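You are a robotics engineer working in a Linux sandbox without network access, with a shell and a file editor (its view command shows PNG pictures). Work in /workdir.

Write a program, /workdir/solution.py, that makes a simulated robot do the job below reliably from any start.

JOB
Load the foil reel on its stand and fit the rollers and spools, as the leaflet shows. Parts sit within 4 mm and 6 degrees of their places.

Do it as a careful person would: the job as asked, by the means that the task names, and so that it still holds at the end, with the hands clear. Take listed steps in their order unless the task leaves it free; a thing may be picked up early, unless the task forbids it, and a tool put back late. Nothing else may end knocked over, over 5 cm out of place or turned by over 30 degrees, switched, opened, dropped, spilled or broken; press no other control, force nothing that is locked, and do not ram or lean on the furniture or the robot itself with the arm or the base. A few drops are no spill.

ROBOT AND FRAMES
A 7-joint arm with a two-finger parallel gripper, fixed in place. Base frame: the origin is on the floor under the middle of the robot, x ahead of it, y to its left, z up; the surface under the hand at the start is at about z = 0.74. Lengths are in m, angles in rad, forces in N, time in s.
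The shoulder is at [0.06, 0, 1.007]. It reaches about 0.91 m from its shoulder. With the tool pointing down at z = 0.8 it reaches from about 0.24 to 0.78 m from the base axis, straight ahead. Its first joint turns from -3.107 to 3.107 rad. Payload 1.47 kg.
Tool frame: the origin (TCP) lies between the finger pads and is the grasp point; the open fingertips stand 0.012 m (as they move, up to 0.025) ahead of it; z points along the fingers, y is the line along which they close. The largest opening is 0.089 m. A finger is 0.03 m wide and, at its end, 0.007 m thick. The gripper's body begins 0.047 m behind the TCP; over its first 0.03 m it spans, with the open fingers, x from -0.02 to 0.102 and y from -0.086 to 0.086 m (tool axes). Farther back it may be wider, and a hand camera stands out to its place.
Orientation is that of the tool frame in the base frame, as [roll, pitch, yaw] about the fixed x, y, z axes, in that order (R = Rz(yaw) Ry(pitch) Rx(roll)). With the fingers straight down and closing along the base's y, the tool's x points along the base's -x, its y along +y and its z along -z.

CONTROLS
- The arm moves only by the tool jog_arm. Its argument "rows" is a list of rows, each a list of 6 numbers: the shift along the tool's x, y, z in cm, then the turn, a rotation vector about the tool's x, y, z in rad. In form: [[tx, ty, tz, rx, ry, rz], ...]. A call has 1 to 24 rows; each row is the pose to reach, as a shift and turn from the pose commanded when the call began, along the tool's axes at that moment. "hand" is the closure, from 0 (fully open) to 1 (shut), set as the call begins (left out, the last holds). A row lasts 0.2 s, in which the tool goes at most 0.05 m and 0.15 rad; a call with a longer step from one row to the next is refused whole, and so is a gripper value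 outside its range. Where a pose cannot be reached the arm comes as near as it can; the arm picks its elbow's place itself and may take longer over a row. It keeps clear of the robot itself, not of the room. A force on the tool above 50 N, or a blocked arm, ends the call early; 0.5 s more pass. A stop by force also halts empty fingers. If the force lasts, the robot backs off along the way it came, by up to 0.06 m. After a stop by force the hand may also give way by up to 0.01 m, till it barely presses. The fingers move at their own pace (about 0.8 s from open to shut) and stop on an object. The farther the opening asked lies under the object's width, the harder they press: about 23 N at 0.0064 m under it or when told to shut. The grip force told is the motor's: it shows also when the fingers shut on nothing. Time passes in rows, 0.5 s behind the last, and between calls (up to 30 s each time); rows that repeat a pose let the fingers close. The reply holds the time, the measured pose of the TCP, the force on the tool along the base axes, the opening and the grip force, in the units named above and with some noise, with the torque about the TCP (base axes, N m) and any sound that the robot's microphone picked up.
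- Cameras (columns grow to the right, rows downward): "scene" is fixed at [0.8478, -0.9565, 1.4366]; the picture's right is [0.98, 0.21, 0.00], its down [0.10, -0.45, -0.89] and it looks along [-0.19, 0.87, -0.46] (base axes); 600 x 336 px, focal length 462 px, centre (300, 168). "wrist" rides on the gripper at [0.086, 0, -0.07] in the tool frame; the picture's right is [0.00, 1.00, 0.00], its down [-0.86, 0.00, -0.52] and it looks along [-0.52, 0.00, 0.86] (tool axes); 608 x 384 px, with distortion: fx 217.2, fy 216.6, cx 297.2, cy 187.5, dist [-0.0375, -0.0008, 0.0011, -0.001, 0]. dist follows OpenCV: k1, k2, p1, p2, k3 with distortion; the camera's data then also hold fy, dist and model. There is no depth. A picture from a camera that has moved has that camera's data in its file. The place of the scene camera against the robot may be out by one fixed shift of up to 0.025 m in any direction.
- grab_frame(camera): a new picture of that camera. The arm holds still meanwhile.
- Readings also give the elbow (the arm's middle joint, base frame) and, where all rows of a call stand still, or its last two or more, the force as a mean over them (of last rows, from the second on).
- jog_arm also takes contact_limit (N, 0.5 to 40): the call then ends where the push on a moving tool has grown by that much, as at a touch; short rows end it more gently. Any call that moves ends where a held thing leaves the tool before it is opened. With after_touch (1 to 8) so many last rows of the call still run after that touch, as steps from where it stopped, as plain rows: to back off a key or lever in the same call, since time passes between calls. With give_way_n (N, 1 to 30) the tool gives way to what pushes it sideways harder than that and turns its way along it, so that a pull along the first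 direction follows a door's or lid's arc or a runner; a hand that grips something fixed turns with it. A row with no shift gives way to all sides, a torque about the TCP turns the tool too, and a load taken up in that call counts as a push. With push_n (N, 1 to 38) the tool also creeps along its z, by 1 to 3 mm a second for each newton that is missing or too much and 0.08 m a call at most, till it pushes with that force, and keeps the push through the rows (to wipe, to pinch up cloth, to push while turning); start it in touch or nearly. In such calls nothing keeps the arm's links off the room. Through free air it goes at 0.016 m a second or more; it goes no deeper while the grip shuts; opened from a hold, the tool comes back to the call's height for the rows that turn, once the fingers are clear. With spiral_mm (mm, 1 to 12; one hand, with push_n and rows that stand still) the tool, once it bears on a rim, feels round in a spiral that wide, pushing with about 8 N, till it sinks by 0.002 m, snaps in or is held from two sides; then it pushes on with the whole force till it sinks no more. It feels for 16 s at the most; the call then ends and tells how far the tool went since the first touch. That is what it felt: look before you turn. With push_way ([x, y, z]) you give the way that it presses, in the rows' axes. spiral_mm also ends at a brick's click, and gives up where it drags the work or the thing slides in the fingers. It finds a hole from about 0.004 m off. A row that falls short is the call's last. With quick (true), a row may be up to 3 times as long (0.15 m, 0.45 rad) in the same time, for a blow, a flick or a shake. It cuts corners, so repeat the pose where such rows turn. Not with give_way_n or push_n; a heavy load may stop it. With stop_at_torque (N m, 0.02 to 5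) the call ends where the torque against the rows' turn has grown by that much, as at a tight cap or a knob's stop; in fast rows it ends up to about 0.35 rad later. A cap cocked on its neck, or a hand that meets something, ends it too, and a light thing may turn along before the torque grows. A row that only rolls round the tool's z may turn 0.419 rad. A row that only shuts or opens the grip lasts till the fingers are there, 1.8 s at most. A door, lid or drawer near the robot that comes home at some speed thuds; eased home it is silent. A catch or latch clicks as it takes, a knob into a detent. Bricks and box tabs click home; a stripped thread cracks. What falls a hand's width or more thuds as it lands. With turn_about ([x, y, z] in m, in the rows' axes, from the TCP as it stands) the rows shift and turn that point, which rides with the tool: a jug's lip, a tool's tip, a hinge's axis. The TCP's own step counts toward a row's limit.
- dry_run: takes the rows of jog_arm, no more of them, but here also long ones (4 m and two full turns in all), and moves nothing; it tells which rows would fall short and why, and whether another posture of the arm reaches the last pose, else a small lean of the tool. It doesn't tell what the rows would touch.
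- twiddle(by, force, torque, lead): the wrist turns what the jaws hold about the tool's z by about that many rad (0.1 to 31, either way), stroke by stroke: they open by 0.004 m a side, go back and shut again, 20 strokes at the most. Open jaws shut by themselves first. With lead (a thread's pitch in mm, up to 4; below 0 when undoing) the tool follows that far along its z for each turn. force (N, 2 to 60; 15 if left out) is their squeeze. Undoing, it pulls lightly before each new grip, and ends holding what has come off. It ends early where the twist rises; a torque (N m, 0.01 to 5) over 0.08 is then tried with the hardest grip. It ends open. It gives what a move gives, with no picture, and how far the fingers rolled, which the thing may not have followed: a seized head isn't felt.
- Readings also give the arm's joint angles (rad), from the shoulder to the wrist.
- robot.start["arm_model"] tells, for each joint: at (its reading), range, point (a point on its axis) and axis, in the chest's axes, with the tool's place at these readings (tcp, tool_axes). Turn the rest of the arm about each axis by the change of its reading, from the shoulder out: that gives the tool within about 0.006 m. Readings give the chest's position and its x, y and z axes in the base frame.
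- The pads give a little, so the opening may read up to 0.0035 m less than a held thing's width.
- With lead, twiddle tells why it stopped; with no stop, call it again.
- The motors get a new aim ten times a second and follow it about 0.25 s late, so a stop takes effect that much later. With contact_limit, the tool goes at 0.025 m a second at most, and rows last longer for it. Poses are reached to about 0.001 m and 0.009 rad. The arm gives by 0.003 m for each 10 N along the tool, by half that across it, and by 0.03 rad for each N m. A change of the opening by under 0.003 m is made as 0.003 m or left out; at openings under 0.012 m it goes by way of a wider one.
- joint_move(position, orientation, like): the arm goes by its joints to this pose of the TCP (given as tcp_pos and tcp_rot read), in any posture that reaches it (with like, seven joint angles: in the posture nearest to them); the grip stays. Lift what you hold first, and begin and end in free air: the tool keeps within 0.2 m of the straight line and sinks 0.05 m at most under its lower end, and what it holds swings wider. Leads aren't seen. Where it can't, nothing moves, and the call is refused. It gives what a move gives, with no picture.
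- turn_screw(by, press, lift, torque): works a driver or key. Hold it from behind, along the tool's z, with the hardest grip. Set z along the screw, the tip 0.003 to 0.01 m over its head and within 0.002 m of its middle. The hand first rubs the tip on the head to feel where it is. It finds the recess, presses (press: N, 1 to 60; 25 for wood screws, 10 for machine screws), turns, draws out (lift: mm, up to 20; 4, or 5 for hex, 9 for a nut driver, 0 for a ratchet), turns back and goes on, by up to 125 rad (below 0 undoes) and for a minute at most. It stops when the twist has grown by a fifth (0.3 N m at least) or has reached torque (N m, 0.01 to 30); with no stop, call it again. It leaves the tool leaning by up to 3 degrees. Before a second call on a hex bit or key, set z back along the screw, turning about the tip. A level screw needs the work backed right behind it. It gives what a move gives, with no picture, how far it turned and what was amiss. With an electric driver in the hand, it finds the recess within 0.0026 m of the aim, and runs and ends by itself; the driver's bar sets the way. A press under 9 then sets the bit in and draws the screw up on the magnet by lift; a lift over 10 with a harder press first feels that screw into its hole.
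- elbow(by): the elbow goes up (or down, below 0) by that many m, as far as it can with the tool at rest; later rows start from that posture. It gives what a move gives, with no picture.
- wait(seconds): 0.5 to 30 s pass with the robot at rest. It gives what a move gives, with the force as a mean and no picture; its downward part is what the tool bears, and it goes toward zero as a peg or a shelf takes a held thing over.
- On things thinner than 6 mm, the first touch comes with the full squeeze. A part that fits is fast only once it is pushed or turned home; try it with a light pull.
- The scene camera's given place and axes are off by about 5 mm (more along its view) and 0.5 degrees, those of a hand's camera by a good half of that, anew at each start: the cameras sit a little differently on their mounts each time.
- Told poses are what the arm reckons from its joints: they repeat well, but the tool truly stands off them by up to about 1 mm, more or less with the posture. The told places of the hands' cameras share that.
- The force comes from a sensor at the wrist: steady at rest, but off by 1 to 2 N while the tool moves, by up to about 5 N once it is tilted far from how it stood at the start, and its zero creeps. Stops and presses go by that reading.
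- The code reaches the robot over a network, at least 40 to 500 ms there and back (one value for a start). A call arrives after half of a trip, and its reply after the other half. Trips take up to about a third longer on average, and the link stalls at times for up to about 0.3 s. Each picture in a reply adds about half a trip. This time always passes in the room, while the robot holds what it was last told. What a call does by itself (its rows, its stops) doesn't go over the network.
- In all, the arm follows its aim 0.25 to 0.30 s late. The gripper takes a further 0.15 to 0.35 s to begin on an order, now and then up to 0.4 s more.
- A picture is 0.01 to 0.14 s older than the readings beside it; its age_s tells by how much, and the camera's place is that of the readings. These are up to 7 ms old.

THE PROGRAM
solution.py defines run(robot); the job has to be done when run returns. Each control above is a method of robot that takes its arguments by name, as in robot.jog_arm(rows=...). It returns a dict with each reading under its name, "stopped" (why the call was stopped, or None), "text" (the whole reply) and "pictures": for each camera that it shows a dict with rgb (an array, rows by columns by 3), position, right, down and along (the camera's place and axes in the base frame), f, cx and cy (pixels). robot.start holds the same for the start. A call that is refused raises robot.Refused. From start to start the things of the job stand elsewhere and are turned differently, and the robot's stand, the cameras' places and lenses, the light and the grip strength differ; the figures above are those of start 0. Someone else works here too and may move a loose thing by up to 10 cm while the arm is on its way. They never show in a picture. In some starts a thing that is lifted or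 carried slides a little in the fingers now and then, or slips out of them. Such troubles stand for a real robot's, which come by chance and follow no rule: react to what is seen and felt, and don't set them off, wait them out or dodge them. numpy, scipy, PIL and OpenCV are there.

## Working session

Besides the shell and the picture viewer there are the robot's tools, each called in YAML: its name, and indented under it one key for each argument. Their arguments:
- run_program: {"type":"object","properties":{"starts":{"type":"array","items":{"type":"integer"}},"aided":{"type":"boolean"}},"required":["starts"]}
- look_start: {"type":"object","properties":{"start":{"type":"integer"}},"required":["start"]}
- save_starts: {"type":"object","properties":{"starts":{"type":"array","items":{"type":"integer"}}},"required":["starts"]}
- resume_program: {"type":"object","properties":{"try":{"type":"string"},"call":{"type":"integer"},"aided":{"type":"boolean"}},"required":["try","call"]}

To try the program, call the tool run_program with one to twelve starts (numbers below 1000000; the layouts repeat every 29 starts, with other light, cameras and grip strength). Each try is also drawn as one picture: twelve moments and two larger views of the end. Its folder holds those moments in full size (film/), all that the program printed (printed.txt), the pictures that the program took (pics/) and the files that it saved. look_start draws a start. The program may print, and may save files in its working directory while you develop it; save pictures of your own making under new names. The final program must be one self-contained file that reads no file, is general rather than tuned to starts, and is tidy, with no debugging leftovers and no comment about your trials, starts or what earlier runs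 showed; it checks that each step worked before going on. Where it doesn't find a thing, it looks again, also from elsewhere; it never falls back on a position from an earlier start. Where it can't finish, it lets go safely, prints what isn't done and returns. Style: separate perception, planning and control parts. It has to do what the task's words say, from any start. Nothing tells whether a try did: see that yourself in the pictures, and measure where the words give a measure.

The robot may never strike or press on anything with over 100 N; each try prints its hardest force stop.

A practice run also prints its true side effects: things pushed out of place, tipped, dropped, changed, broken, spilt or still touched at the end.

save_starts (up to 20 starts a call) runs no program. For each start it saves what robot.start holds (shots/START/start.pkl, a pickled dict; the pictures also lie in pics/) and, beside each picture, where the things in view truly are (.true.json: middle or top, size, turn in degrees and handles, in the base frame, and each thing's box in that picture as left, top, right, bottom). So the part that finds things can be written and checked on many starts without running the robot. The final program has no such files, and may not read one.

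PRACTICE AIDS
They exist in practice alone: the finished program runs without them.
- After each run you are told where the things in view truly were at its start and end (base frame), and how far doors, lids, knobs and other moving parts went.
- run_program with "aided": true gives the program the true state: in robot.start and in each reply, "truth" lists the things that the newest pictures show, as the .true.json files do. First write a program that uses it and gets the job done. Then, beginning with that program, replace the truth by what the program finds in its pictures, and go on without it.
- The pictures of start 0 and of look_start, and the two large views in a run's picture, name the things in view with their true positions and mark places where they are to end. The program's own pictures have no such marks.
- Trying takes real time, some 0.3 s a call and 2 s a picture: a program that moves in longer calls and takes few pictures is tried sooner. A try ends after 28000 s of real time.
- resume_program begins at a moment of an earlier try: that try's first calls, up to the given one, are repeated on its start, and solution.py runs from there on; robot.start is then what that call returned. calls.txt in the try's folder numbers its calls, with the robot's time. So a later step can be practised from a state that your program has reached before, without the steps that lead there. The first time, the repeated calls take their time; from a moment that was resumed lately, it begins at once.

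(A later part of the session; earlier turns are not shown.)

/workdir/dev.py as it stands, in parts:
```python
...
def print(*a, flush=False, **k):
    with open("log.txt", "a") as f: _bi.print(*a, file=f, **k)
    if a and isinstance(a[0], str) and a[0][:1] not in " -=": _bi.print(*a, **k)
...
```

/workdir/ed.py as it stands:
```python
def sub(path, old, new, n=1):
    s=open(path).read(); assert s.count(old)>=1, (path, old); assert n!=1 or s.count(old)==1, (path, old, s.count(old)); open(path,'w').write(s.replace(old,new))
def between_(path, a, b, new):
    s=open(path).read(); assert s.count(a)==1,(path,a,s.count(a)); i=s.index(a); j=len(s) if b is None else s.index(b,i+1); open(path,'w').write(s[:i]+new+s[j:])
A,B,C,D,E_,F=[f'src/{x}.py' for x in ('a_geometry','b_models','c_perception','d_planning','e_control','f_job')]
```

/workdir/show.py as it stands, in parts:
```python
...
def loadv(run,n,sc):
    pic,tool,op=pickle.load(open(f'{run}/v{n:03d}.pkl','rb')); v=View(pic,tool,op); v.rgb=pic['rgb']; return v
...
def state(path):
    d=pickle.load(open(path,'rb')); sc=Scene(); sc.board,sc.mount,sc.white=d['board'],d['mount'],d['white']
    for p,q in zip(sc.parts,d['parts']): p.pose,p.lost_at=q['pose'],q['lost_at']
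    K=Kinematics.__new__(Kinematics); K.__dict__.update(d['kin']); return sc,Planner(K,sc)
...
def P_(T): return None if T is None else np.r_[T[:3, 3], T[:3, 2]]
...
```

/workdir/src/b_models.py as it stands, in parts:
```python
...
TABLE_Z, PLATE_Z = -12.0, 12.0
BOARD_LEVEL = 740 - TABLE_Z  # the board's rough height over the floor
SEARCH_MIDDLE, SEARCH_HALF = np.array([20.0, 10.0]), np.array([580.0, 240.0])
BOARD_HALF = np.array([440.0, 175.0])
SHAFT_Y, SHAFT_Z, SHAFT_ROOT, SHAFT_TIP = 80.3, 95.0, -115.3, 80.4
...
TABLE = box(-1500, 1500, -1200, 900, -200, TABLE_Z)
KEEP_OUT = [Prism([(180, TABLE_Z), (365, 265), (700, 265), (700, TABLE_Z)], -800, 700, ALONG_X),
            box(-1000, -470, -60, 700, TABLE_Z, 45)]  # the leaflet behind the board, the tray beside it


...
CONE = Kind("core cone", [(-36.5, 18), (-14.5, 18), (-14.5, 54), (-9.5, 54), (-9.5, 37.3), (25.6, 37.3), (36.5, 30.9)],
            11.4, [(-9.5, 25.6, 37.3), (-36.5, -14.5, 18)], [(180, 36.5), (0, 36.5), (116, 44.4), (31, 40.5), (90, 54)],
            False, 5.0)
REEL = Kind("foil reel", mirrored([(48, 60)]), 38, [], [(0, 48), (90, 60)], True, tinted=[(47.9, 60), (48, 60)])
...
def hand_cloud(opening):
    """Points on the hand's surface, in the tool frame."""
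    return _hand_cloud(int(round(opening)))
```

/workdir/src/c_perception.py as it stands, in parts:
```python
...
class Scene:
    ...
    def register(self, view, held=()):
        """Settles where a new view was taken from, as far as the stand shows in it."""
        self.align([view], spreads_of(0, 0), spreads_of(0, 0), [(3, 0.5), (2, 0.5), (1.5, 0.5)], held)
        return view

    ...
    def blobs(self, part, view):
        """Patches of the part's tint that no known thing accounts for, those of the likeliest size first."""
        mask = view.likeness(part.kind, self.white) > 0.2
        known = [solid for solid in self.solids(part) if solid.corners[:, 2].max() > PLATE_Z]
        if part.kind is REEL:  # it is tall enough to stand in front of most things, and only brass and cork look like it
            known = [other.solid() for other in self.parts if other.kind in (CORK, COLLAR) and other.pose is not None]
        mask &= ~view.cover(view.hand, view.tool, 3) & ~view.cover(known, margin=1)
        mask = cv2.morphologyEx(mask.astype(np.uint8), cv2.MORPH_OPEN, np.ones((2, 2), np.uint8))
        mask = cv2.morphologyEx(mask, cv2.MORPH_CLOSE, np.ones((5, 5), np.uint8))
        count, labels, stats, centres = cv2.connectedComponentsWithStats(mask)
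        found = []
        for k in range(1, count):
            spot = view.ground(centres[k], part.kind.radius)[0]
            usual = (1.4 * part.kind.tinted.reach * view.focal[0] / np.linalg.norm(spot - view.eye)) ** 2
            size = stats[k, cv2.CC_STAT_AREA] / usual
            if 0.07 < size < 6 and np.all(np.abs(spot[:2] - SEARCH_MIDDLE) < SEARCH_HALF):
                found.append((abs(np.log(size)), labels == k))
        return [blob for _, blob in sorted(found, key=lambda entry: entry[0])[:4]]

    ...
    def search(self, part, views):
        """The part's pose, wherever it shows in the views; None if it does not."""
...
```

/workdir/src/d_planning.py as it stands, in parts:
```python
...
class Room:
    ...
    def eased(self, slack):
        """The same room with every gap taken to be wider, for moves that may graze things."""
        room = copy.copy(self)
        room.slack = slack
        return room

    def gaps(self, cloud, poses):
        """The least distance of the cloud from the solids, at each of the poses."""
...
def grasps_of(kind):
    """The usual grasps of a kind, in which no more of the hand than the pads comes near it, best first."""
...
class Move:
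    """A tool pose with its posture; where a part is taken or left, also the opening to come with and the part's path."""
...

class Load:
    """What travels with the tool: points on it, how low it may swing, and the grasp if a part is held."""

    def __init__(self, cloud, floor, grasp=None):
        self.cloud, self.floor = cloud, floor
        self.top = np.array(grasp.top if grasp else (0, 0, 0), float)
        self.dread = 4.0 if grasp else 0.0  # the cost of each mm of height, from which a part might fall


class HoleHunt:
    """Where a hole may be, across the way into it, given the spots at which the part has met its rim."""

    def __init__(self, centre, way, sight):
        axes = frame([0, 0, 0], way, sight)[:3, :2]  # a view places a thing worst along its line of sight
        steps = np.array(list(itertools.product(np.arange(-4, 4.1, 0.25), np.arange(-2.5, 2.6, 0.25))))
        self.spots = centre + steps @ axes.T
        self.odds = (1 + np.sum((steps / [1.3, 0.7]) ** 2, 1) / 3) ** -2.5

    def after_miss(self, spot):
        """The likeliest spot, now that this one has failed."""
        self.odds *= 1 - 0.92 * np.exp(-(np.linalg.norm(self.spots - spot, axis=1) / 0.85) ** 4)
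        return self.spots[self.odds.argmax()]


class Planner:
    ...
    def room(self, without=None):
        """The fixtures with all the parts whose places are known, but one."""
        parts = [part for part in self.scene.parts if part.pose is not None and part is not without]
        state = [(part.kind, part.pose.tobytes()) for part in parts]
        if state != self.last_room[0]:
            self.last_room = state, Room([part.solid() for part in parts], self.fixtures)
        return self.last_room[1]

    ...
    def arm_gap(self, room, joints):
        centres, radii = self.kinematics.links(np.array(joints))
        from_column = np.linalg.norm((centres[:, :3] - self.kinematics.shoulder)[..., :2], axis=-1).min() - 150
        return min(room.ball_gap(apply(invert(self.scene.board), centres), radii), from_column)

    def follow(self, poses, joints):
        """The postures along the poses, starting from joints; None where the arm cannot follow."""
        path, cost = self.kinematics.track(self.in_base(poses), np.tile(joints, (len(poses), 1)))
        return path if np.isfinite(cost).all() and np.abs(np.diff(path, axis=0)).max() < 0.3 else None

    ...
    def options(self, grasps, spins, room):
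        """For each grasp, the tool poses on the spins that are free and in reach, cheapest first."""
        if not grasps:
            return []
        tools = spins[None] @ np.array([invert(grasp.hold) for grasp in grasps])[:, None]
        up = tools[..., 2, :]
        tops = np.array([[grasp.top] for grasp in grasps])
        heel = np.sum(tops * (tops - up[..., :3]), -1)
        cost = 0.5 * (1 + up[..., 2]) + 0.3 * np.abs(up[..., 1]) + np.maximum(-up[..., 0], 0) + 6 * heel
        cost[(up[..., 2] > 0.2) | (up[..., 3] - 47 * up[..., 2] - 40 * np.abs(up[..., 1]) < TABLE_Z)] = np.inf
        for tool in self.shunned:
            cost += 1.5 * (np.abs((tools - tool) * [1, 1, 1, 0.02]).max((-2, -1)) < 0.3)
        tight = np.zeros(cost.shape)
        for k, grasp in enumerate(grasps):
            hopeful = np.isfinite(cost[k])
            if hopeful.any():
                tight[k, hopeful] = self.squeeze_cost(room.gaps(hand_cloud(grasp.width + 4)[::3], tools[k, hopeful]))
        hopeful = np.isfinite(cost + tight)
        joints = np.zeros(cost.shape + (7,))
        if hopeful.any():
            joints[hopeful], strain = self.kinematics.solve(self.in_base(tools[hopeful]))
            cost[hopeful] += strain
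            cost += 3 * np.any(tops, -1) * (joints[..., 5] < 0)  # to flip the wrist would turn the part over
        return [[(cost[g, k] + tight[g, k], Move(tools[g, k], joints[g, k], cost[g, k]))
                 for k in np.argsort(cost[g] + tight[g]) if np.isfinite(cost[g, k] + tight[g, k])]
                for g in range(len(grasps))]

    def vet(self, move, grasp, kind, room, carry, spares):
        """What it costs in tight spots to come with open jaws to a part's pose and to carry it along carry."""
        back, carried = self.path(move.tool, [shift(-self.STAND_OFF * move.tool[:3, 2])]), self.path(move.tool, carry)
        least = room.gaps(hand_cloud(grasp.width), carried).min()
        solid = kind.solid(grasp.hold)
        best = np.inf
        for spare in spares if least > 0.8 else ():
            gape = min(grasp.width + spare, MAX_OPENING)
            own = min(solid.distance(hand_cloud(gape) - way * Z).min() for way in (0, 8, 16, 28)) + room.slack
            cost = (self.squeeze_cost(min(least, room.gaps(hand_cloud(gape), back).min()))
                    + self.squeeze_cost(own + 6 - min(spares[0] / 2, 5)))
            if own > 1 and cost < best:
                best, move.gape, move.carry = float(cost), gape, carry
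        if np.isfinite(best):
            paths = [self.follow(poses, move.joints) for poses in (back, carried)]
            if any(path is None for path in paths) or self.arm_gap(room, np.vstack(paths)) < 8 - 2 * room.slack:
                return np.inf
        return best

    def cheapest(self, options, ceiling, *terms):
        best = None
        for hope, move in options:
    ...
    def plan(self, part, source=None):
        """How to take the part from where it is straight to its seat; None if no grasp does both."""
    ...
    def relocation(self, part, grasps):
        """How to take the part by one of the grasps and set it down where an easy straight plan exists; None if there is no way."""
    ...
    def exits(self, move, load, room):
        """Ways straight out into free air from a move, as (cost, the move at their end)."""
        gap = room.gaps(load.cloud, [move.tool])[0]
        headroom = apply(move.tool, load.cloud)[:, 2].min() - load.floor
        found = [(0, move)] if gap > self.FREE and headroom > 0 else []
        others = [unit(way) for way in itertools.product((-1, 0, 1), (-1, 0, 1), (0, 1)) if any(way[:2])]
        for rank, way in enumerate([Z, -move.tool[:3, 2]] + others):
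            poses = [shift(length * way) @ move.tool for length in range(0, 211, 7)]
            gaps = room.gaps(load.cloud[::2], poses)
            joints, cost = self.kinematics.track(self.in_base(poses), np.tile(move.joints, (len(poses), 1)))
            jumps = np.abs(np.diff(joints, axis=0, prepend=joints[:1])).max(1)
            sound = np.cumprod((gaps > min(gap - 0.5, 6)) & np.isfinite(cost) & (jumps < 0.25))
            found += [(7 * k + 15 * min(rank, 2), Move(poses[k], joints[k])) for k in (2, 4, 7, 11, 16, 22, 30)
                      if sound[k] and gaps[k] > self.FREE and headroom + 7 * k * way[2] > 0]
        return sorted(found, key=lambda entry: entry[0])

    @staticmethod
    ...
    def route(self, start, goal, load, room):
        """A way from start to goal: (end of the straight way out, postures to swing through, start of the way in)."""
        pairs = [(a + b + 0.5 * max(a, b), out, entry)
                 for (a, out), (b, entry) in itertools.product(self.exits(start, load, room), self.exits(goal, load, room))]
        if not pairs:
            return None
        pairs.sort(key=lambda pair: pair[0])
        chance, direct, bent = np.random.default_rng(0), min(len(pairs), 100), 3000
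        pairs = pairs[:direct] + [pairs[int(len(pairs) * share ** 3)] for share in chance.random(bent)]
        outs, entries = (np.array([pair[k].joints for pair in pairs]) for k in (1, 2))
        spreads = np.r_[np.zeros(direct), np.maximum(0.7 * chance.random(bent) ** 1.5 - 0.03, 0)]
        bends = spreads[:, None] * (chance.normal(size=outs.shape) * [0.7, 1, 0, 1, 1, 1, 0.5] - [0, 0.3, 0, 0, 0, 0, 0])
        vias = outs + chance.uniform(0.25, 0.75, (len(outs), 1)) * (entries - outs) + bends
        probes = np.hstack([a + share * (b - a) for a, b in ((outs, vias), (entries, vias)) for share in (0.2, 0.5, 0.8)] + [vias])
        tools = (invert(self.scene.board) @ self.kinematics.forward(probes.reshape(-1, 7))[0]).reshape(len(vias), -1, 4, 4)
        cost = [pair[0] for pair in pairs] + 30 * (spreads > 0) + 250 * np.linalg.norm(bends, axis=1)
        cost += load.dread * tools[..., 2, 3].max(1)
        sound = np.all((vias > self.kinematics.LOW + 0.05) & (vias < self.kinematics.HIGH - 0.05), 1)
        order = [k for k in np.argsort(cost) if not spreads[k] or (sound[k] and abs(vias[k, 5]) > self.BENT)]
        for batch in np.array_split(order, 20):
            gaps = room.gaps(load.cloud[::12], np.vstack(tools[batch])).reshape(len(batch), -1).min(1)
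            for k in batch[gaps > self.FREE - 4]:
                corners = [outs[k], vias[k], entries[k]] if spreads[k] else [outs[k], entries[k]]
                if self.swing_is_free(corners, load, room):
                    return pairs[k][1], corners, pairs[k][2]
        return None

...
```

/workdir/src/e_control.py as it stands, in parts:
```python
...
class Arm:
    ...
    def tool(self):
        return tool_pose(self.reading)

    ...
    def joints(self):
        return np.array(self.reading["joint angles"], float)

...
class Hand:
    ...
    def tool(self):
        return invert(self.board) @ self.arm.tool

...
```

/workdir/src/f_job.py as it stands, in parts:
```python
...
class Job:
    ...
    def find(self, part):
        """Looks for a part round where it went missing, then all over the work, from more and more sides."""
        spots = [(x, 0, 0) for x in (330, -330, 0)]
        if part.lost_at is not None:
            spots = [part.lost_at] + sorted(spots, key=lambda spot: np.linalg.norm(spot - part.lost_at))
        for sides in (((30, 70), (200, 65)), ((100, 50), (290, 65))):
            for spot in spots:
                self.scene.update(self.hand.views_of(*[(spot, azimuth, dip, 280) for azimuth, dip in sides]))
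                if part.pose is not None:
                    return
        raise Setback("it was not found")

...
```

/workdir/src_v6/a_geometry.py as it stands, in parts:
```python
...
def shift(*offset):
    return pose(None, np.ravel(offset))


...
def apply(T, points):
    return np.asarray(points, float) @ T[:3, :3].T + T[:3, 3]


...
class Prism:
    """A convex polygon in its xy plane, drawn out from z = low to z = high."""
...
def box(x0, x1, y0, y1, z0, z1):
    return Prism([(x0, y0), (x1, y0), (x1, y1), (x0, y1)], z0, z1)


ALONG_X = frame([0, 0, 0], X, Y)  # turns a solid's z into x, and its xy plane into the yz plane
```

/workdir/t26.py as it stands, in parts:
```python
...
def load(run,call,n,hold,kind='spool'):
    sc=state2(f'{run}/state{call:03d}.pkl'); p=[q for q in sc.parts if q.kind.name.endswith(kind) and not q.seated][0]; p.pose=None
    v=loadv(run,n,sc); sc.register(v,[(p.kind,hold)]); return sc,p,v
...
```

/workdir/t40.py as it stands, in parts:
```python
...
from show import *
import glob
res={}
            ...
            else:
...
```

```bash
cd /workdir && export OMP_NUM_THREADS=1 OPENBLAS_NUM_THREADS=1; python - <<'E'
from ed import *
between_(D,'class Load:','class HoleHunt:','''class Load:
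    """What travels with the tool: points on it, how low it may swing, and the grasp if a part is held."""

    def __init__(self, cloud, floor, grasp=None):
        self.cloud, self.floor, self.grasp = cloud, floor, grasp
        self.top = np.array(grasp.top if grasp else (0, 0, 0), float)

    def peril(self, tools):
        """What it costs, for each row of tool poses, to carry the part high up or near the table's edge."""
        if self.grasp is None:
            return 0
        middles = (tools @ self.grasp.hold)[..., :3, 3]
        exposure = middles[..., 2] + np.maximum(-10 - middles[..., 1], 0) + 0.7 * np.maximum(middles[..., 1] - 110, 0)
        return 3 * exposure.max(1) + 3 * exposure.mean(1)


''')
sub(D,'''        cost = [pair[0] for pair in pairs] + 30 * (spreads > 0) + 250 * np.linalg.norm(bends, axis=1)
        cost += load.dread * tools[..., 2, 3].max(1)
''','''        cost = [pair[0] for pair in pairs] + 30 * (spreads > 0) + 250 * np.linalg.norm(bends, axis=1) + load.peril(tools)
''')
sub(D,'''        """Ways straight out into free air from a move, as (cost, the move at their end)."""
        gap = room.gaps(load.cloud, [move.tool])[0]
        headroom = apply(move.tool, load.cloud)[:, 2].min() - load.floor
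        found = [(0, move)] if gap > self.FREE and headroom > 0 else []
''','''        """Yields the ways straight out into free air from a move, as (cost, the move at their end)."""
        gap = room.gaps(load.cloud, [move.tool])[0]
        headroom = apply(move.tool, load.cloud)[:, 2].min() - load.floor
        if gap > self.FREE and headroom > 0:
            yield 0, move
''')
sub(D,'''            found += [(7 * k + 15 * min(rank, 2), Move(poses[k], joints[k])) for k in (2, 4, 7, 11, 16, 22, 30)
                      if sound[k] and gaps[k] > self.FREE and headroom + 7 * k * way[2] > 0]
        return sorted(found, key=lambda entry: entry[0])
''','''            for k in (2, 4, 7, 11, 16, 22, 30):
                if sound[k] and gaps[k] > self.FREE and headroom + 7 * k * way[2] > 0:
                    yield 7 * k + 15 * min(rank, 2), Move(poses[k], joints[k])
''')
sub(D,'''        if np.isfinite(best):
            paths = [self.follow(poses, move.joints) for poses in (back, carried)]
            if any(path is None for path in paths) or self.arm_gap(room, np.vstack(paths)) < 8 - 2 * room.slack:
                return np.inf
        return best
''','''        if np.isfinite(best):
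            paths = [self.follow(poses, move.joints) for poses in (back, carried)]
            if any(path is None for path in paths) or self.arm_gap(room, np.vstack(paths)) < 8 - 2 * room.slack:
                return np.inf
            if not any(self.exits(Move(back[-1], paths[0][-1]), Load(hand_cloud(move.gape), TABLE_Z), room.eased(0))):
                return np.inf
        return best
''')
sub(D,'''        for tool in self.shunned:
            cost += 1.5 * (np.abs((tools - tool) * [1, 1, 1, 0.02]).max((-2, -1)) < 0.3)
''','''        failures = sum(np.abs((tools - tool) * [1, 1, 1, 0.02]).max((-2, -1)) < 0.3 for tool in self.shunned)
        cost += np.where(failures < 3, 1.5 * failures, np.inf)
''')
sub(B,'''KEEP_OUT = [Prism([(180, TABLE_Z), (365, 265), (700, 265), (700, TABLE_Z)], -800, 700, ALONG_X),
            box(-1000, -470, -60, 700, TABLE_Z, 45)]  # the leaflet behind the board, the tray beside it
''','''LEAFLET_LEFT = -90.0
KEEP_OUT = [Prism([(180, TABLE_Z), (365, 265), (700, 265), (700, TABLE_Z)], LEAFLET_LEFT, 700, ALONG_X),
            box(-1000, LEAFLET_LEFT, 380, 700, TABLE_Z, 265),
            box(-1000, -470, -60, 700, TABLE_Z, 45)]  # the leaflet and the clutter behind the board, the tray beside it


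def on_free_table(spot):
    """Whether a part could lie at the spot, on the board or on the table round it."""
    return -560 < spot[0] < 600 and -230 < spot[1] < (400 if spot[0] < LEAFLET_LEFT else 280)
''')
sub(B,'''SEARCH_MIDDLE, SEARCH_HALF = np.array([20.0, 10.0]), np.array([580.0, 240.0])
''','')
sub(C,"np.all(np.abs(spot[:2] - SEARCH_MIDDLE) < SEARCH_HALF)","on_free_table(spot)")
sub(F,"spots = [(x, 0, 0) for x in (330, -330, 0)]","spots = [(330, 0, 0), (-330, 0, 0), (0, 0, 0), (-180, 230, 0)]")
E
grep -n "SEARCH_" src/*.py; (python t40.py 0,2,4,6,8,10,12,14 '(0,1,2,3,6)' > o1.txt & python t40.py 15,17,19,21,22,24,26,28 '(0,1,2,3,6)' > o2.txt; wait); cat o1.txt o2.txt
```

```text
L 0 | 0 y-94..26 z149 2+1s | 1 y-39..-1 z188 1+1s | 2 y57..142 z219 1+1s | 3 y-85..80 z95 1+1s | 6 y-54..-9 z114 1+1s
L 2 | 0 y-67..7 z101 1+0s | 1 y-1..80 z196 1+1s | 2 y-12..92 z233 1+1s | 3 y-85..87 z95 1+1s | 6 y-54..-20 z110 1+0s
L 4 | 0 y-102..11 z119 1+0s | 1 y70..161 z191 1+1s | 2 y-7..147 z215 1+1s | 3 y-31..80 z95 1+1s | 6 y-82..-35 z115 1+1s
L 6 | 0 y-82..38 z139 1+1s | 1 y70..103 z207 1+1s | 2 y57..151 z211 1+1s | 3 y-85..90 z95 1+1s | 6 y-64..-7 z110 1+0s
L 8 | 0 y-102..26 z149 1+1s | 1 y70..123 z202 1+1s | 2 y57..101 z251 1+1s | 3 y-31..61 z95 1+1s | 6 y-54..-11 z97 1+1s
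L10 | 0 y-102..26 z149 1+1s | 1 y-84..5 z174 1+1s | 2 y32..105 z260 1+1s | 3 y-85..80 z105 1+1s | 6 y-34..1 z100 1+1s
L12 | 0 y-102..26 z149 1+1s | 1 y-50..36 z184 1+1s | 2 y57..162 z215 1+1s | 3 y-85..80 z105 1+1s | 6 y-69..-6 z115 1+1s
L14 | 0 y-57..9 z104 1+1s | 1 y-44..70 z183 1+1s | 2 y67..177 z210 1+1s | 3 y-8..90 z95 1+1s | 6 y-54..-1 z110 1+0s
L15 | 0 y-102..38 z139 2+1s | 1 y-9..81 z178 2+1s | 2 y12..159 z227 1+1s | 3 y-31..90 z95 1+1s | 6 y-69..-6 z115 1+1s
L17 | 0 y-102..26 z149 1+1s | 1 y68..151 z208 1+1s | 2 y-12..83 z232 1+1s | 3 y-50..90 z95 1+1s | 6 y-54..-20 z110 1+1s
L19 | 0 y-94..26 z149 1+1s | 1 y-9..9 z174 1+1s | 2 y57..129 z263 1+1s | 3 y-31..90 z95 1+1s | 6 y-54..-15 z87 1+1s
L21 | 0 y-74..37 z139 1+1s | 1 y-7..32 z179 1+1s | 2 y57..144 z239 1+1s | 3 y-31..80 z95 1+1s | 6 y-64..0 z120 1+1s
L22 | 0 y-102..26 z149 1+1s | 1 y70..104 z219 1+1s | 2 y57..143 z249 1+1s | 3 y-69..90 z95 1+1s | 6 y-54..-15 z110 1+1s
L24 | 0 y-92..19 z127 1+1s | 1 y-84..-10 z204 1+1s | 2 y67..172 z206 1+1s | 3 y-6..80 z95 1+1s | 6 y-69..-19 z115 1+0s
L26 | 0 y-82..26 z149 1+0s | 1 y70..183 z191 1+1s | 2 y57..118 z228 1+1s | 3 y-50..80 z95 1+1s | 6 y-74..-4 z100 1+1s
L28 | 0 y-94..26 z149 1+1s | 1 y-9..9 z174 1+1s | 2 y-51..39 z211 1+1s | 3 y-31..90 z95 1+1s | 6 y-54..-14 z87 1+1s
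```

```bash
cd /workdir && export OMP_NUM_THREADS=1 OPENBLAS_NUM_THREADS=1; python - <<'E'
from ed import *
sub(D,'''    def peril(self, tools):
        """What it costs, for each row of tool poses, to carry the part high up or near the table's edge."""
        if self.grasp is None:
            return 0
        middles = (tools @ self.grasp.hold)[..., :3, 3]
        exposure = middles[..., 2] + np.maximum(-10 - middles[..., 1], 0) + 0.7 * np.maximum(middles[..., 1] - 110, 0)
        return 3 * exposure.max(1) + 3 * exposure.mean(1)
''','''    def peril(self, tools):
        """What it costs to carry the part at these tool poses: more high up, and near the table's edge or the leaflet."""
        if self.grasp is None:
            return np.zeros(tools.shape[:-2])
        _, y, z = np.moveaxis((tools @ self.grasp.hold)[..., :3, 3], -1, 0)
        return z + np.maximum(-10 - y, 0) + 0.7 * np.maximum(y - 110, 0)
''')
sub(D,'''        cost = [pair[0] for pair in pairs] + 30 * (spreads > 0) + 250 * np.linalg.norm(bends, axis=1) + load.peril(tools)
''','''        cost = [pair[0] for pair in pairs] + 30 * (spreads > 0) + 250 * np.linalg.norm(bends, axis=1)
        perils, at_ends = load.peril(tools), load.peril(np.array([start.tool, goal.tool]))
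        cost += 4 * np.maximum(perils.max(1), at_ends.max()) + 2 * perils.mean(1)
''')
E
(python t40.py 0,4,8,10,12 '(0,1,2,3,6)' > o1.txt & python t40.py 15,19,21,24,26 '(0,1,2,3,6)' > o2.txt; wait); cat o1.txt o2.txt
cat > t41.py <<'E'
from show import *
sc,pl=state('runs/029_start194/state197.pkl'); part=sc.parts[1]
def d(r): return r and (round(r[0].cost,1),round(r[0].width),P_(r[1].tool),round(r[1].cost,1),P_(r[2].tool@r[0].hold),round(r[2].cost,1))
t=time.time(); print(d(pl.plan(part)),d(pl.relocation(part,grasps_of(CONE))),time.time()-t)
sc,pl=state('runs/029_start196/state221.pkl'); part=sc.parts[2]
for n in (31,32,33,34,35):
    v=loadv('runs/029_start196',n,sc); sc.register(v); print(n,P_(sc.search(part,[v])))
part.pose=shift(-32,261,36); print(d(pl.plan(part)),d(pl.relocation(part,grasps_of(REEL))))
E
python t41.py
```

```text
L 0 | 0 y-102..26 z149 2+1s | 1 y-39..-1 z188 2+1s | 2 y57..142 z219 1+1s | 3 y-85..80 z95 1+1s | 6 y-54..-9 z114 1+0s
L 4 | 0 y-102..11 z119 1+0s | 1 y70..161 z191 1+1s | 2 y-7..147 z215 1+1s | 3 y-85..90 z95 1+1s | 6 y-62..-14 z119 1+1s
L 8 | 0 y-102..26 z149 1+1s | 1 y70..123 z202 1+1s | 2 y57..101 z251 1+1s | 3 y-85..80 z95 1+1s | 6 y-54..-11 z97 1+1s
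L10 | 0 y-102..26 z149 1+1s | 1 y-84..5 z174 1+1s | 2 y32..105 z260 1+1s | 3 y-85..80 z105 1+1s | 6 y-34..1 z100 0+0s
L12 | 0 y-102..26 z149 1+0s | 1 y-50..36 z184 1+1s | 2 y57..162 z215 1+1s | 3 y-85..80 z105 1+1s | 6 y-69..-6 z115 1+1s
L15 | 0 y-102..38 z139 1+1s | 1 y-9..81 z178 1+1s | 2 y12..159 z227 1+1s | 3 y-85..80 z95 1+1s | 6 y-69..-6 z115 1+0s
L19 | 0 y-94..26 z149 1+1s | 1 y-9..9 z174 1+1s | 2 y57..121 z249 1+1s | 3 y-85..90 z95 1+1s | 6 y-54..-15 z87 1+1s
L21 | 0 y-102..67 z171 1+1s | 1 y-7..32 z179 1+1s | 2 y57..144 z239 0+1s | 3 y-85..80 z95 1+1s | 6 y-64..0 z120 1+1s
L24 | 0 y-92..27 z149 1+0s | 1 y-84..-10 z204 1+1s | 2 y67..172 z206 0+1s | 3 y-85..80 z95 1+1s | 6 y-74..-17 z102 1+0s
L26 | 0 y-82..26 z149 1+0s | 1 y70..183 z191 1+1s | 2 y57..118 z228 1+1s | 3 y-85..80 z105 1+1s | 6 y-74..-4 z100 1+1s
(np.float64(1.7), 75, array([145.83, 127.4 ,  45.89,   0.85,  -0.26,  -0.46]), np.float64(1.8), array([-70.8,  80.3,  95. ,   1. ,  -0. ,  -0. ]), np.float64(0.5)) (np.float64(1.2), 36, array([174.33, 101.02,  71.15,   0.42,  -0.18,  -0.89]), np.float64(0.3), array([-215.5,   70.2,   54. ,    1. ,   -0. ,    0. ]), np.float64(0.3)) 8.991654872894287
31 None
32 None
33 None
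34 None
35 None
None None
```

```bash
cd /workdir; ls; wc -l src/*.py; cat build.sh; ls runs | tail -20
```

```text
__pycache__
build.sh
cal.pkl
crop.py
dev.py
dims.pkl
drop.py
e1.py
ed.py
ex1.py
ex2.py
ex3.py
ex4.py
ex_lib.py
lp.py
meas.py
meas2.py
meas3.py
mkstate.py
mont.py
o1.txt
o2.txt
pics
reelviews.pkl
resume.txt
runs
shots
show.py
solution.py
src
src_v1
src_v2
src_v3
src_v4
src_v5
src_v6
start0
t1.py
t10.py
t11.py
t12.py
t13.py
t14.py
t15.py
t16.py
t17.py
t18.py
t19.py
t2.py
t20.py
t21.py
t22.py
t23.py
t24.py
t25.py
t26.py
t27.py
t28.py
t3.py
t30.py
t31.py
t32.py
t33.py
t34.py
t35.py
t36.py
t37.py
t38.py
t39.py
t4.py
t40.py
t41.py
t5.py
t6.py
t7.py
t8.py
t9.py
tab.py
tboard.py
tcal.py
tcol.py
tdbg.py
tik.py
tmc.py
tplan.py
tre.py
treel.py
tscene.py
v
   245 src/a_geometry.py
   247 src/b_models.py
   583 src/c_perception.py
   677 src/d_planning.py
   368 src/e_control.py
   160 src/f_job.py
  2280 total
#!/bin/bash
cd /workdir; cat src/[a-f]_*.py > solution.py; for f in "$@"; do cat $f >> solution.py; done; python -m py_compile solution.py && wc -l solution.py
027_start171
027_start172
027_start173
027_start174
027_start176
027_start178
028_start180
028_start183
028_start184
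028_start186
028_start187
028_start188
029_start189
029_start190
029_start191
029_start192
029_start193
029_start194
029_start195
029_start196
```

```bash
cd /workdir; cat src/f_job.py
```

```text
# =============================================================================
# The job
# =============================================================================

class Job:
    """Finds the stand and the parts, fits them in their order and checks the result."""

    TRIES = 10
    STAND_MIDDLE = np.array([-20.0, 10.0, 30.0])

    def __init__(self, robot):
        self.robot, self.scene = robot, Scene()
        self.planner = Planner(Kinematics(robot.start), self.scene)
        self.hand = Hand(Arm(robot), self.scene, self.planner)

    # ----- finding things

    def stand_views(self):
        """Views that may show the stand: the one at the start, then from above where the scene camera suggests."""
        yield View(self.robot.start["pictures"]["wrist"], tool_pose(self.robot.start))
        for azimuth, dip in ((90, 80), (180, 60), (0, 60)):
            for _, board in guess_boards(View(self.robot.grab_frame(camera="scene")["pictures"]["scene"]))[:2]:
                self.scene.board = self.hand.board = board
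                yield from self.hand.views_of((self.STAND_MIDDLE, azimuth, dip, 350), look=self.hand.arm.view)

    def survey(self):
        """Finds the board and the camera's mount, then the parts."""
        scene, hand = self.scene, self.hand
        for part in scene.parts:
            part.pose = part.cradle
        for view in self.stand_views():
            if scene.find_board(view):
                hand.board = scene.board
                sights = [(self.STAND_MIDDLE, azimuth, dip, 220) for azimuth, dip in ((180, 42), (270, 82), (90, 50), (0, 45))]
                views = [view] + hand.views_of(*sights, look=hand.arm.view)
                if len(views) > 3 and scene.calibrate(views):
                    break
        else:
            hand.board = None
            raise Setback("the stand was not found")
        hand.board = scene.board
        views += hand.views_of(((290, 10, 0), 30, 70, 270), ((330, 10, 0), 200, 65, 270))
        for part in scene.parts:
            if part.cradle is not None:
                part.pose = scene.check(part, part.cradle, views, spreads_of(2, 2))
                part.lost_at = part.cradle[:3, 3] * [1, 1, 0]
        scene.seek_missing(views[::-1])
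        for part in scene.parts:
            if part.pose is None:
                with contextlib.suppress(Setback):
                    self.find(part)

    def find(self, part):
        """Looks for a part round where it went missing, then all over the work, from more and more sides."""
        spots = [(330, 0, 0), (-330, 0, 0), (0, 0, 0), (-180, 230, 0)]
        if part.lost_at is not None:
            spots = [part.lost_at] + sorted(spots, key=lambda spot: np.linalg.norm(spot - part.lost_at))
        for sides in (((30, 70), (200, 65)), ((100, 50), (290, 65))):
            for spot in spots:
                self.scene.update(self.hand.views_of(*[(spot, azimuth, dip, 280) for azimuth, dip in sides]))
                if part.pose is not None:
                    return
        raise Setback("it was not found")

    def locate(self, part):
        """Makes sure, from some way off, where the part and its neighbours lie now; gives the views taken."""
        for _ in range(3):
            if part.pose is None:
                self.find(part)
            views = self.hand.views_of(*self.planner.sights(part), enough=1 if part.cradled else 2)
            self.scene.update(views, but=part)
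            if not any(self.scene.in_sight(part, part.pose, view) > 0.4 for view in views):
                return []
            expected = part.pose
            part.pose = self.scene.measure(part, views)
            if part.pose is not None:
                return views
            part.lose(expected)
            self.scene.seek_missing(views)
        raise Setback("it is not where it seemed to be")

    def confirm(self, part):
        """Sees where a part has come to rest after it was let go at its seat."""
        expected, views = part.pose, [self.hand.look()]
        part.pose = self.scene.check(part, expected, views, spreads_of(2, 2))
        for azimuth, dip in ((150, 55), (60, 55)):
            if not part.seated:
                part.pose = expected
                views += self.hand.views_of((expected[:3, 3], azimuth, dip, 140 + part.kind.body.reach))
                part.pose = self.scene.check(part, expected, views[-1:], spreads_of(3, 3))
        if part.pose is None:
            part.lose(expected)
            self.scene.seek_missing(views)

    def inspect(self):
        """Measures every part on the stand anew, and leaves the hand well above it."""
        views = self.hand.views_of(*[(self.STAND_MIDDLE + (0, 0, 25), azimuth, dip, 240)
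                                     for azimuth, dip in ((150, 50), (40, 50), (90, 75))])
        for part in self.scene.parts:
            if any(self.scene.in_sight(part, part.seat, view) > 0.3 for view in views):
                part.pose = self.scene.check(part, part.pose, views, spreads_of(3, 3))
                if part.pose is None:
                    part.lose(part.seat)

    # ----- fitting the parts

    def attempt(self, part):
        """Takes the part to its seat or, where no grasp allows that, to a place from which one does."""
        views = self.locate(part)
        if part.seated:
            return
        engaged, straight = part.engaged, self.planner.plan(part)
        plan = (straight or self.planner.relocation(part, grasps_of(part.kind))
                or self.planner.relocation(part, self.planner.pinches(part)))
        if plan is None:
            part.lose(part.pose)
            raise Setback("no grasp reaches it")
        grasp, take, leave = plan
        self.hand.pick(part, grasp, take, views)
        if not (straight and engaged):
            self.hand.lift(take.carry)
        if straight:
            self.hand.seat(leave, engaged)
            self.confirm(part)
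        else:
            self.hand.put_down(leave, leave.tool @ grasp.hold)

    def fit(self, part):
        for _ in range(self.TRIES):
            if part.seated:
                return
            try:
                self.attempt(part)
            except (Setback, ValueError) as trouble:
                print(f"{part.kind.name}: {trouble}.")
                self.hand.empty()
        if not part.seated:
            raise Setback(f"the {part.kind.name} could not be fitted")

    def run(self):
        try:
            self.survey()
            for _ in range(3):
                for part in self.scene.parts:
                    self.fit(part)
                self.inspect()
                if all(part.seated for part in self.scene.parts):
                    break
        except Setback as trouble:
            print(f"Stopped: {trouble}.")
            if self.hand.board is not None:
                self.hand.views_of((self.STAND_MIDDLE, 90, 75, 300), look=self.hand.arm.pause)
        missing = [part.kind.name for part in self.scene.parts if not part.seated]
        print("Not done: " + ", ".join(missing) + "." if missing else "All parts are in their places.")


def run(robot):
    Job(robot).run()
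```

```bash
cd /workdir; cat src/e_control.py
```

```text
# =============================================================================
# Control
# =============================================================================

class Setback(Exception):
    """A step did not work; the part is tried again from a fresh look."""


class Arm:
    """The robot's controls, in mm and poses of the base frame."""

    MOST_ROWS = 24

    def __init__(self, robot):
        self.robot, self.reading = robot, robot.start

    @property
    def tool(self):
        return tool_pose(self.reading)

    @property
    def joints(self):
        return np.array(self.reading["joint angles"], float)

    @property
    def opening(self):
        return 1000 * self.reading["opening"]

    @property
    def force(self):
        return np.array(self.reading["ft_force"], float)

    def call(self, control, **arguments):
        """Uses one of the controls; tells whether the call ran to its end."""
        try:
            self.reading = control(**arguments)
        except self.robot.Refused as refusal:
            raise Setback(f"the robot refused a move ({refusal})") from refusal
        return not self.reading["stopped"]

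    def jog(self, poses, **options):
        """Goes through the poses, one to a row."""
        steps = [invert(self.tool) @ at for at in poses]
        rows = [[*map(float, step[:3, 3] / 10), *map(float, turn_vector(step))] for step in steps]
        return self.call(self.robot.jog_arm, rows=rows, **options)

    def glide(self, goal, stride, **options):
        """Goes straight to the goal, by stride mm a row; tells whether nothing stopped it."""
        while True:
            start = self.tool
            way = invert(start) @ goal
            count = int(max(np.linalg.norm(way[:3, 3]) / stride, np.linalg.norm(turn_vector(way)) / 0.04)) + 1
            if not self.jog([between(start, goal, (k + 1) / count) for k in range(min(count, self.MOST_ROWS))], **options):
                return False
            if count <= self.MOST_ROWS:
                return True
            if np.abs(self.tool - start).max() < min(stride, 0.3):
                return False

    def trace(self, poses):
        """Follows closely spaced poses at a gentle pace; tells whether nothing stopped it."""
        steps = [max(np.linalg.norm((b - a)[:3, 3]) / 20, angle_of(a, b) / 0.09) for a, b in zip(poses, poses[1:])]
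        progress = np.r_[0, np.cumsum(steps)]
        places = np.interp(np.linspace(0, progress[-1], int(progress[-1]) + 2)[1:], progress, np.arange(len(poses)))
        rows = [between(poses[int(k)], poses[min(int(k) + 1, len(poses) - 1)], k % 1) for k in places]
        return all(self.jog(rows[k:k + self.MOST_ROWS]) for k in range(0, len(rows), self.MOST_ROWS))

    def swing(self, goal, joints):
        """Goes by the joints to the goal, unless the robot declines; tells whether nothing stopped it."""
        orientation = Rotation.from_matrix(goal[:3, :3]).as_euler("xyz")
        with contextlib.suppress(Setback):
            return self.call(self.robot.joint_move, position=(goal[:3, 3] / 1000).tolist(),
                             orientation=orientation.tolist(), like=joints.tolist())
        return True

    def run_leg(self, poses, joints, gently):
        """Goes along the poses, briskly by the joints or gently in rows, and ends in the given posture."""
        if not gently and not self.swing(poses[-1], joints):
            return False
        if not is_close(self.tool, poses[-1], 4, 2) and not self.trace(poses):
            return False
        return np.abs(self.joints - joints).max() < 0.15 or self.swing(poses[-1], joints)  # rows let the elbow stray

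    def set_opening(self, opening):
        self.jog([self.tool], hand=float(np.clip(1 - opening / MAX_OPENING, 0, 1)))

    def pause(self):
        self.call(self.robot.wait, seconds=0.5)

    def view(self, opening=None):
        picture = self.robot.grab_frame(camera="wrist")["pictures"]["wrist"]
        return View(picture, self.tool, self.opening if opening is None else opening)


class Hand:
    """Moves about the board, looks, and takes and leaves parts; poses are in the board frame."""

    STIFFNESS = 6.7  # N for each mm that the arm gives sideways
    SHUT = 2.5  # the opening under which nothing is between the pads
    BRISK_LEG, GENTLE_LEG = (0.9, 0.9, 0.9, 1.2, 1.2, 1.2, 3.0), (0.6, 0.9, 0.9, 1.2, 0.6, 0.9, 1.0)  # turns of the joints

    def __init__(self, arm, scene, planner):
        self.arm, self.scene, self.planner = arm, scene, planner
        self.board = None                # the board's pose by the newest view
        self.part = self.grasp = None    # what the hand holds, and how

    # ----- moving

    @property
    def tool(self):
        return invert(self.board) @ self.arm.tool

    def cloud(self):
        cloud = hand_cloud(max(self.arm.opening, 19))
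        return np.vstack([cloud, apply(self.grasp.hold, self.part.kind.cloud)]) if self.part else cloud

    def mind_grip(self):
        """Notices a part that has left the fingers, and draws them clear of wherever it went."""
        if self.part and self.arm.opening < (self.SHUT if self.grasp.makeshift else 0.6 * self.grasp.width):
            part = self.part
            self.let_go(min(self.grasp.width + 4, MAX_OPENING))
            part.lose(part.pose)
            raise Setback("it slipped out of the fingers")

    def glide(self, tool, stride, limit):
        """Goes straight to a pose unless the push on the tool grows by the limit; tells whether it got there."""
        free = self.arm.glide(self.board @ tool, stride, **({"contact_limit": limit} if limit else {}))
        if self.part and not free:
            self.arm.pause()
        self.mind_grip()
        return free

    def step(self, tool):
        """A move of a few mm, to ease a push or to correct the aim."""
        self.glide(tool, 1.5, None)

    def travel(self, goal):
        """Goes to the goal through free air, if it can high enough to pass over things whose place is in doubt."""
        start, room = Move(self.tool, self.arm.joints), self.planner.room()
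        routes = (self.planner.route(start, goal, Load(self.cloud(), floor, self.grasp), room)
                  for floor in self.planner.floors(self.part))
        route = next(filter(None, routes), None)
        if route is None:
            raise Setback("there is no free way there")
        out, corners, entry = route
        done = out is start or self.glide(out.tool, 5, 12)
        for postures in self.planner.legs(corners, self.GENTLE_LEG if self.part else self.BRISK_LEG):
            done = done and self.arm.run_leg(self.planner.kinematics.forward(postures)[0], postures[-1], bool(self.part))
        if done and not is_close(self.tool, entry.tool, 1.5, 1):
            done = is_close(self.tool, entry.tool, 25, 10) and self.glide(entry.tool, 3, 8)
        if not (done and (entry is goal or self.glide(goal.tool, 5, 8))):
            self.arm.pause()
            self.mind_grip()
            raise Setback("the arm was stopped on its way")

    def back_off(self, aside=(0, 0, 0)):
        """Draws the open fingers clear of what they are round."""
        goal = shift(aside) @ self.tool @ shift(0, 0, -self.planner.STAND_OFF)
        return any(self.glide(goal, 4, limit) for limit in (8, 12, 16))

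    # ----- looking

    def look(self):
        self.mind_grip()
        held = [(self.part.kind, self.grasp.hold)] if self.part else []
        view = self.scene.register(self.arm.view(self.arm.opening + (1 if self.part else 0)), held)
        self.board = view.board
        return view

    def views_of(self, *sights, look=None, enough=np.inf):
        """Views from those of the sights (target, azimuth, dip, distance) that the arm can get to."""
        views = []
        for sight in sights:
            move = len(views) < enough and self.planner.lookout(*sight, self.arm.joints, self.cloud())
            if move:
                with contextlib.suppress(Setback):
                    self.travel(move)
                    views.append((look or self.look)())
        return views

    # ----- taking and leaving a part

    def close_in(self, part, move, views):
        """Comes up to the part, looks at it closely and goes on to the move; gives the pose aimed at."""
        def short_of(distance):
            return part.pose @ invert(expected) @ move.tool @ shift(0, 0, -distance)

        expected, stand_off = part.pose, self.planner.STAND_OFF
        self.arm.set_opening(move.gape)
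        try:
            self.travel(self.planner.near(move, shift(-stand_off * move.tool[:3, 2])))
        except Setback:
            self.planner.shun(move)
            raise
        part.pose = self.scene.close_check(part, self.look(), views)
        if part.pose is None:
            part.lose(expected)
            raise Setback("it is not where it was")
        if np.abs(apply(part.pose, part.kind.cloud) - apply(expected, part.kind.cloud)).max() > 4:
            raise Setback("it has moved")
        self.glide(short_of(stand_off - 4), 3, 6)
        if not (self.glide(short_of(12), 3, 6) and self.glide(short_of(0), 1.5, 5)):
            if np.linalg.norm((self.tool - short_of(0))[:3, 3]) > 2:
                self.back_off()
                self.planner.shun(move)
                raise Setback("the fingers touched something")
            self.step(self.tool @ shift(0, 0, -0.7))
        return short_of(0)

    def pick(self, part, grasp, take, views):
        aimed = self.close_in(part, take, views)
        if grasp.makeshift:
            self.glide(shift(-1.5 * Z) @ self.tool, 0.5, 3)
        self.arm.set_opening(0)
        self.arm.pause()
        width = self.arm.opening + 0.7
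        if width < self.SHUT + 1 if grasp.makeshift else abs(width - grasp.width) > 3.5:
            self.arm.set_opening(take.gape)
            self.back_off()
            self.planner.shun(take)
            raise Setback("the fingers did not close on it")
        miss = invert(self.tool) @ aimed  # the pads centre the part and square it, but leave the rest of the miss
        hold = shift(miss[:3, 3] * [1, 0, 1]) @ turn(turn_vector(miss) * Y) @ grasp.hold
        self.part, self.grasp = part, Grasp(hold, grasp.width, top=grasp.top, makeshift=grasp.makeshift)
        part.pose = None

    def lift(self, carry):
        gripped = self.tool
        for corner in carry:
            any(self.glide(corner @ gripped, 3, limit) for limit in (15, 20))

    def let_go(self, gape, aside=(0, 0, 0)):
        self.part.pose = self.tool @ self.grasp.hold
        self.part = self.grasp = None
        self.arm.set_opening(gape)
        self.back_off(aside)

    def aim(self, leave, goals, corner):
        """Brings the held part to a corner of its path to a goal, by how it shows in the hand; gives the move onto the goal."""
        part, grasp = self.part, self.grasp
        for _ in range(4):
            start = self.planner.near(leave, corner)
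            if self.planner.is_straight_run(self.tool, self.arm.joints, start, self.cloud()):
                self.glide(start.tool, 5, 8)
            else:
                self.travel(start)
            before = apply(grasp.hold, part.kind.cloud)
            hold = self.scene.fit_held(part, grasp.hold, self.look())
            if hold is None:
                raise Setback("it does not show in the hand as it should")
            grasp.hold = hold
            leave = self.planner.leaving(part, grasp, goals, leave.carry, leave)
            if leave is None:
                raise Setback("it lies badly in the hand")
            if np.abs(apply(hold, part.kind.cloud) - before).max() < 2.5 and angle_of(self.tool, corner @ leave.tool) < 0.3:
                return leave
        raise Setback("it does not keep still in the hand")

    def put_down(self, leave, goal):
        """Lowers the held part at the goal until it bears on the board, and lets it go."""
        above = self.planner.UP[0]
        self.travel(self.planner.near(leave, above))
        if not self.grasp.makeshift:
            with contextlib.suppress(Setback):
                leave = self.aim(leave, [goal], above)
        if self.part:
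            for aside in (0, 1.8, -1.8, 3.6, -3.6):  # a cone's flange has to find the slot in its cradle
                tool = shift(aside * X) @ leave.tool
                if self.glide(above @ tool, 3, 6) and self.glide(shift(3 * Z) @ tool, 2, 5):
                    self.glide(shift(-9 * Z) @ tool, 0.5, 2.5)
                if (self.tool - tool)[2, 3] < 5 or self.grasp.makeshift:
                    break
            part = self.part
            self.let_go(leave.gape)
            part.pose = at_rest(part.kind, part.pose)

    def empty(self):
        """Sets down what the hand still holds."""
        part = self.part
        for places in self.planner.resting_places(part, self.tool[:3, 3]) if part else ():
            goals = [goal for place in places for goal in self.planner.both_ways(place, part.kind.reversible)]
            leave = self.planner.leaving(part, self.grasp, goals, self.planner.UP)
            if leave is not None:
                with contextlib.suppress(Setback):
                    self.put_down(leave, leave.tool @ self.grasp.hold)
            if self.part is None:
                return
        if self.part:
            with contextlib.suppress(Setback):
                self.travel(self.planner.over_free_spot(part, self.tool, self.arm.joints))
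            with contextlib.suppress(Setback):
                self.glide(shift(-300 * Z) @ self.tool, 2, 4)
                self.let_go(min(self.grasp.width + 10, MAX_OPENING))

    # ----- seating a part

    def insert(self, home):
        """Runs the held part along its way until the tool is at home; tells whether the part may be let go."""
        def place():
            offset = self.tool[:3, 3] - home[:3, 3]
            return -offset @ way, offset - (offset @ way) * way

        part = self.part
        way, pressed = part.way, part.threaded and not part.short
        beyond = 4 if pressed else 0 if part.short else 1
        # how near to home a blocked part may be let go, at once and after some tries: one that goes downwards slides on by itself
        at_once, at_last, tries = (2.2, 15, 3) if part.threaded else (6.5, 24, 1) if part.kind is SPOOL else (6.5, 0, 0)
        self.arm.pause()
        tare, (left, _) = self.arm.force, place()
        centre, hunt, rim, shove, stalls = np.zeros(3), None, np.inf, 12, 0
        for _ in range(28):
            entering = left > part.run - 36
            slow = entering or left < 12
            to = max(left - (14 if part.threaded else 7), -beyond) if slow else max(left - 45, 8)
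            limit = shove if part.threaded and not entering else 6
            free = self.glide(shift(centre - to * way) @ home, 0.6 if slow else 2.5, limit)
            push, (left, beside) = (self.arm.force - tare) @ self.board[:3, :3], place()
            note("insert", left=left, free=free, push=push, beside=beside)
            resistance, blocked = -push @ way, not free or -push @ way > limit
            stalls += blocked and left < at_last
            if (blocked and left < at_once) or (left < 2.2 and to == -beyond) or (left < 0.4 and not pressed) or stalls > tries:
                self.step(shift(-max(resistance, 0) / self.STIFFNESS * way) @ self.tool)
                return True
            sideways = push + resistance * way
            if np.linalg.norm(sideways) > (4 if blocked else 1.5):
                centre = beside + sideways / self.STIFFNESS
            elif blocked:
                if left < rim - 3:
                    hunt, rim = HoleHunt(centre, way, (home @ self.planner.kinematics.camera)[:3, 2]), left
                centre = hunt.after_miss(beside)
            if blocked:
                shove = min(shove + 3, 18)
                self.step(shift(-1.5 * way) @ self.tool)
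                self.step(shift(centre - (left + 4) * way) @ home)
                left, _ = place()
        any(self.glide(shift(centre - part.run * way) @ home, 2.5, limit) for limit in (15, 20, 25))
        return False

    def seat(self, leave, engaged):
        """Takes the held part to its seat, by way of its lead-in unless it is on the last run already, and lets it go."""
        part = self.part
        goals = self.planner.both_ways(part.goal, part.kind.reversible)
        inner, outer = part.lead_in[0], part.lead_in[1:]
        home = False
        if engaged:
            goal = part.home_from(self.tool @ self.grasp.hold) @ self.tool
            self.glide(shift(((self.tool - goal)[:3, 3] @ part.way) * part.way) @ goal, 1, 10)
            home = self.insert(goal)
        for corner in () if engaged else outer:
            leave = self.aim(leave, goals, corner)
            self.glide(inner @ leave.tool, 5, 8)
        try:
            for _ in range(3):
                if not home:
                    leave = self.aim(leave, goals, inner)
                    self.step(inner @ leave.tool)
                    home = self.insert(leave.tool)
            if not home:
                raise Setback("it would not go in")
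        except Setback:
            if self.part:
                self.planner.shun(leave)
                for corner in outer:
                    self.glide(corner @ leave.tool, 5, 15)
            raise
        self.let_go(leave.gape, -2 * part.way * part.threaded)
```

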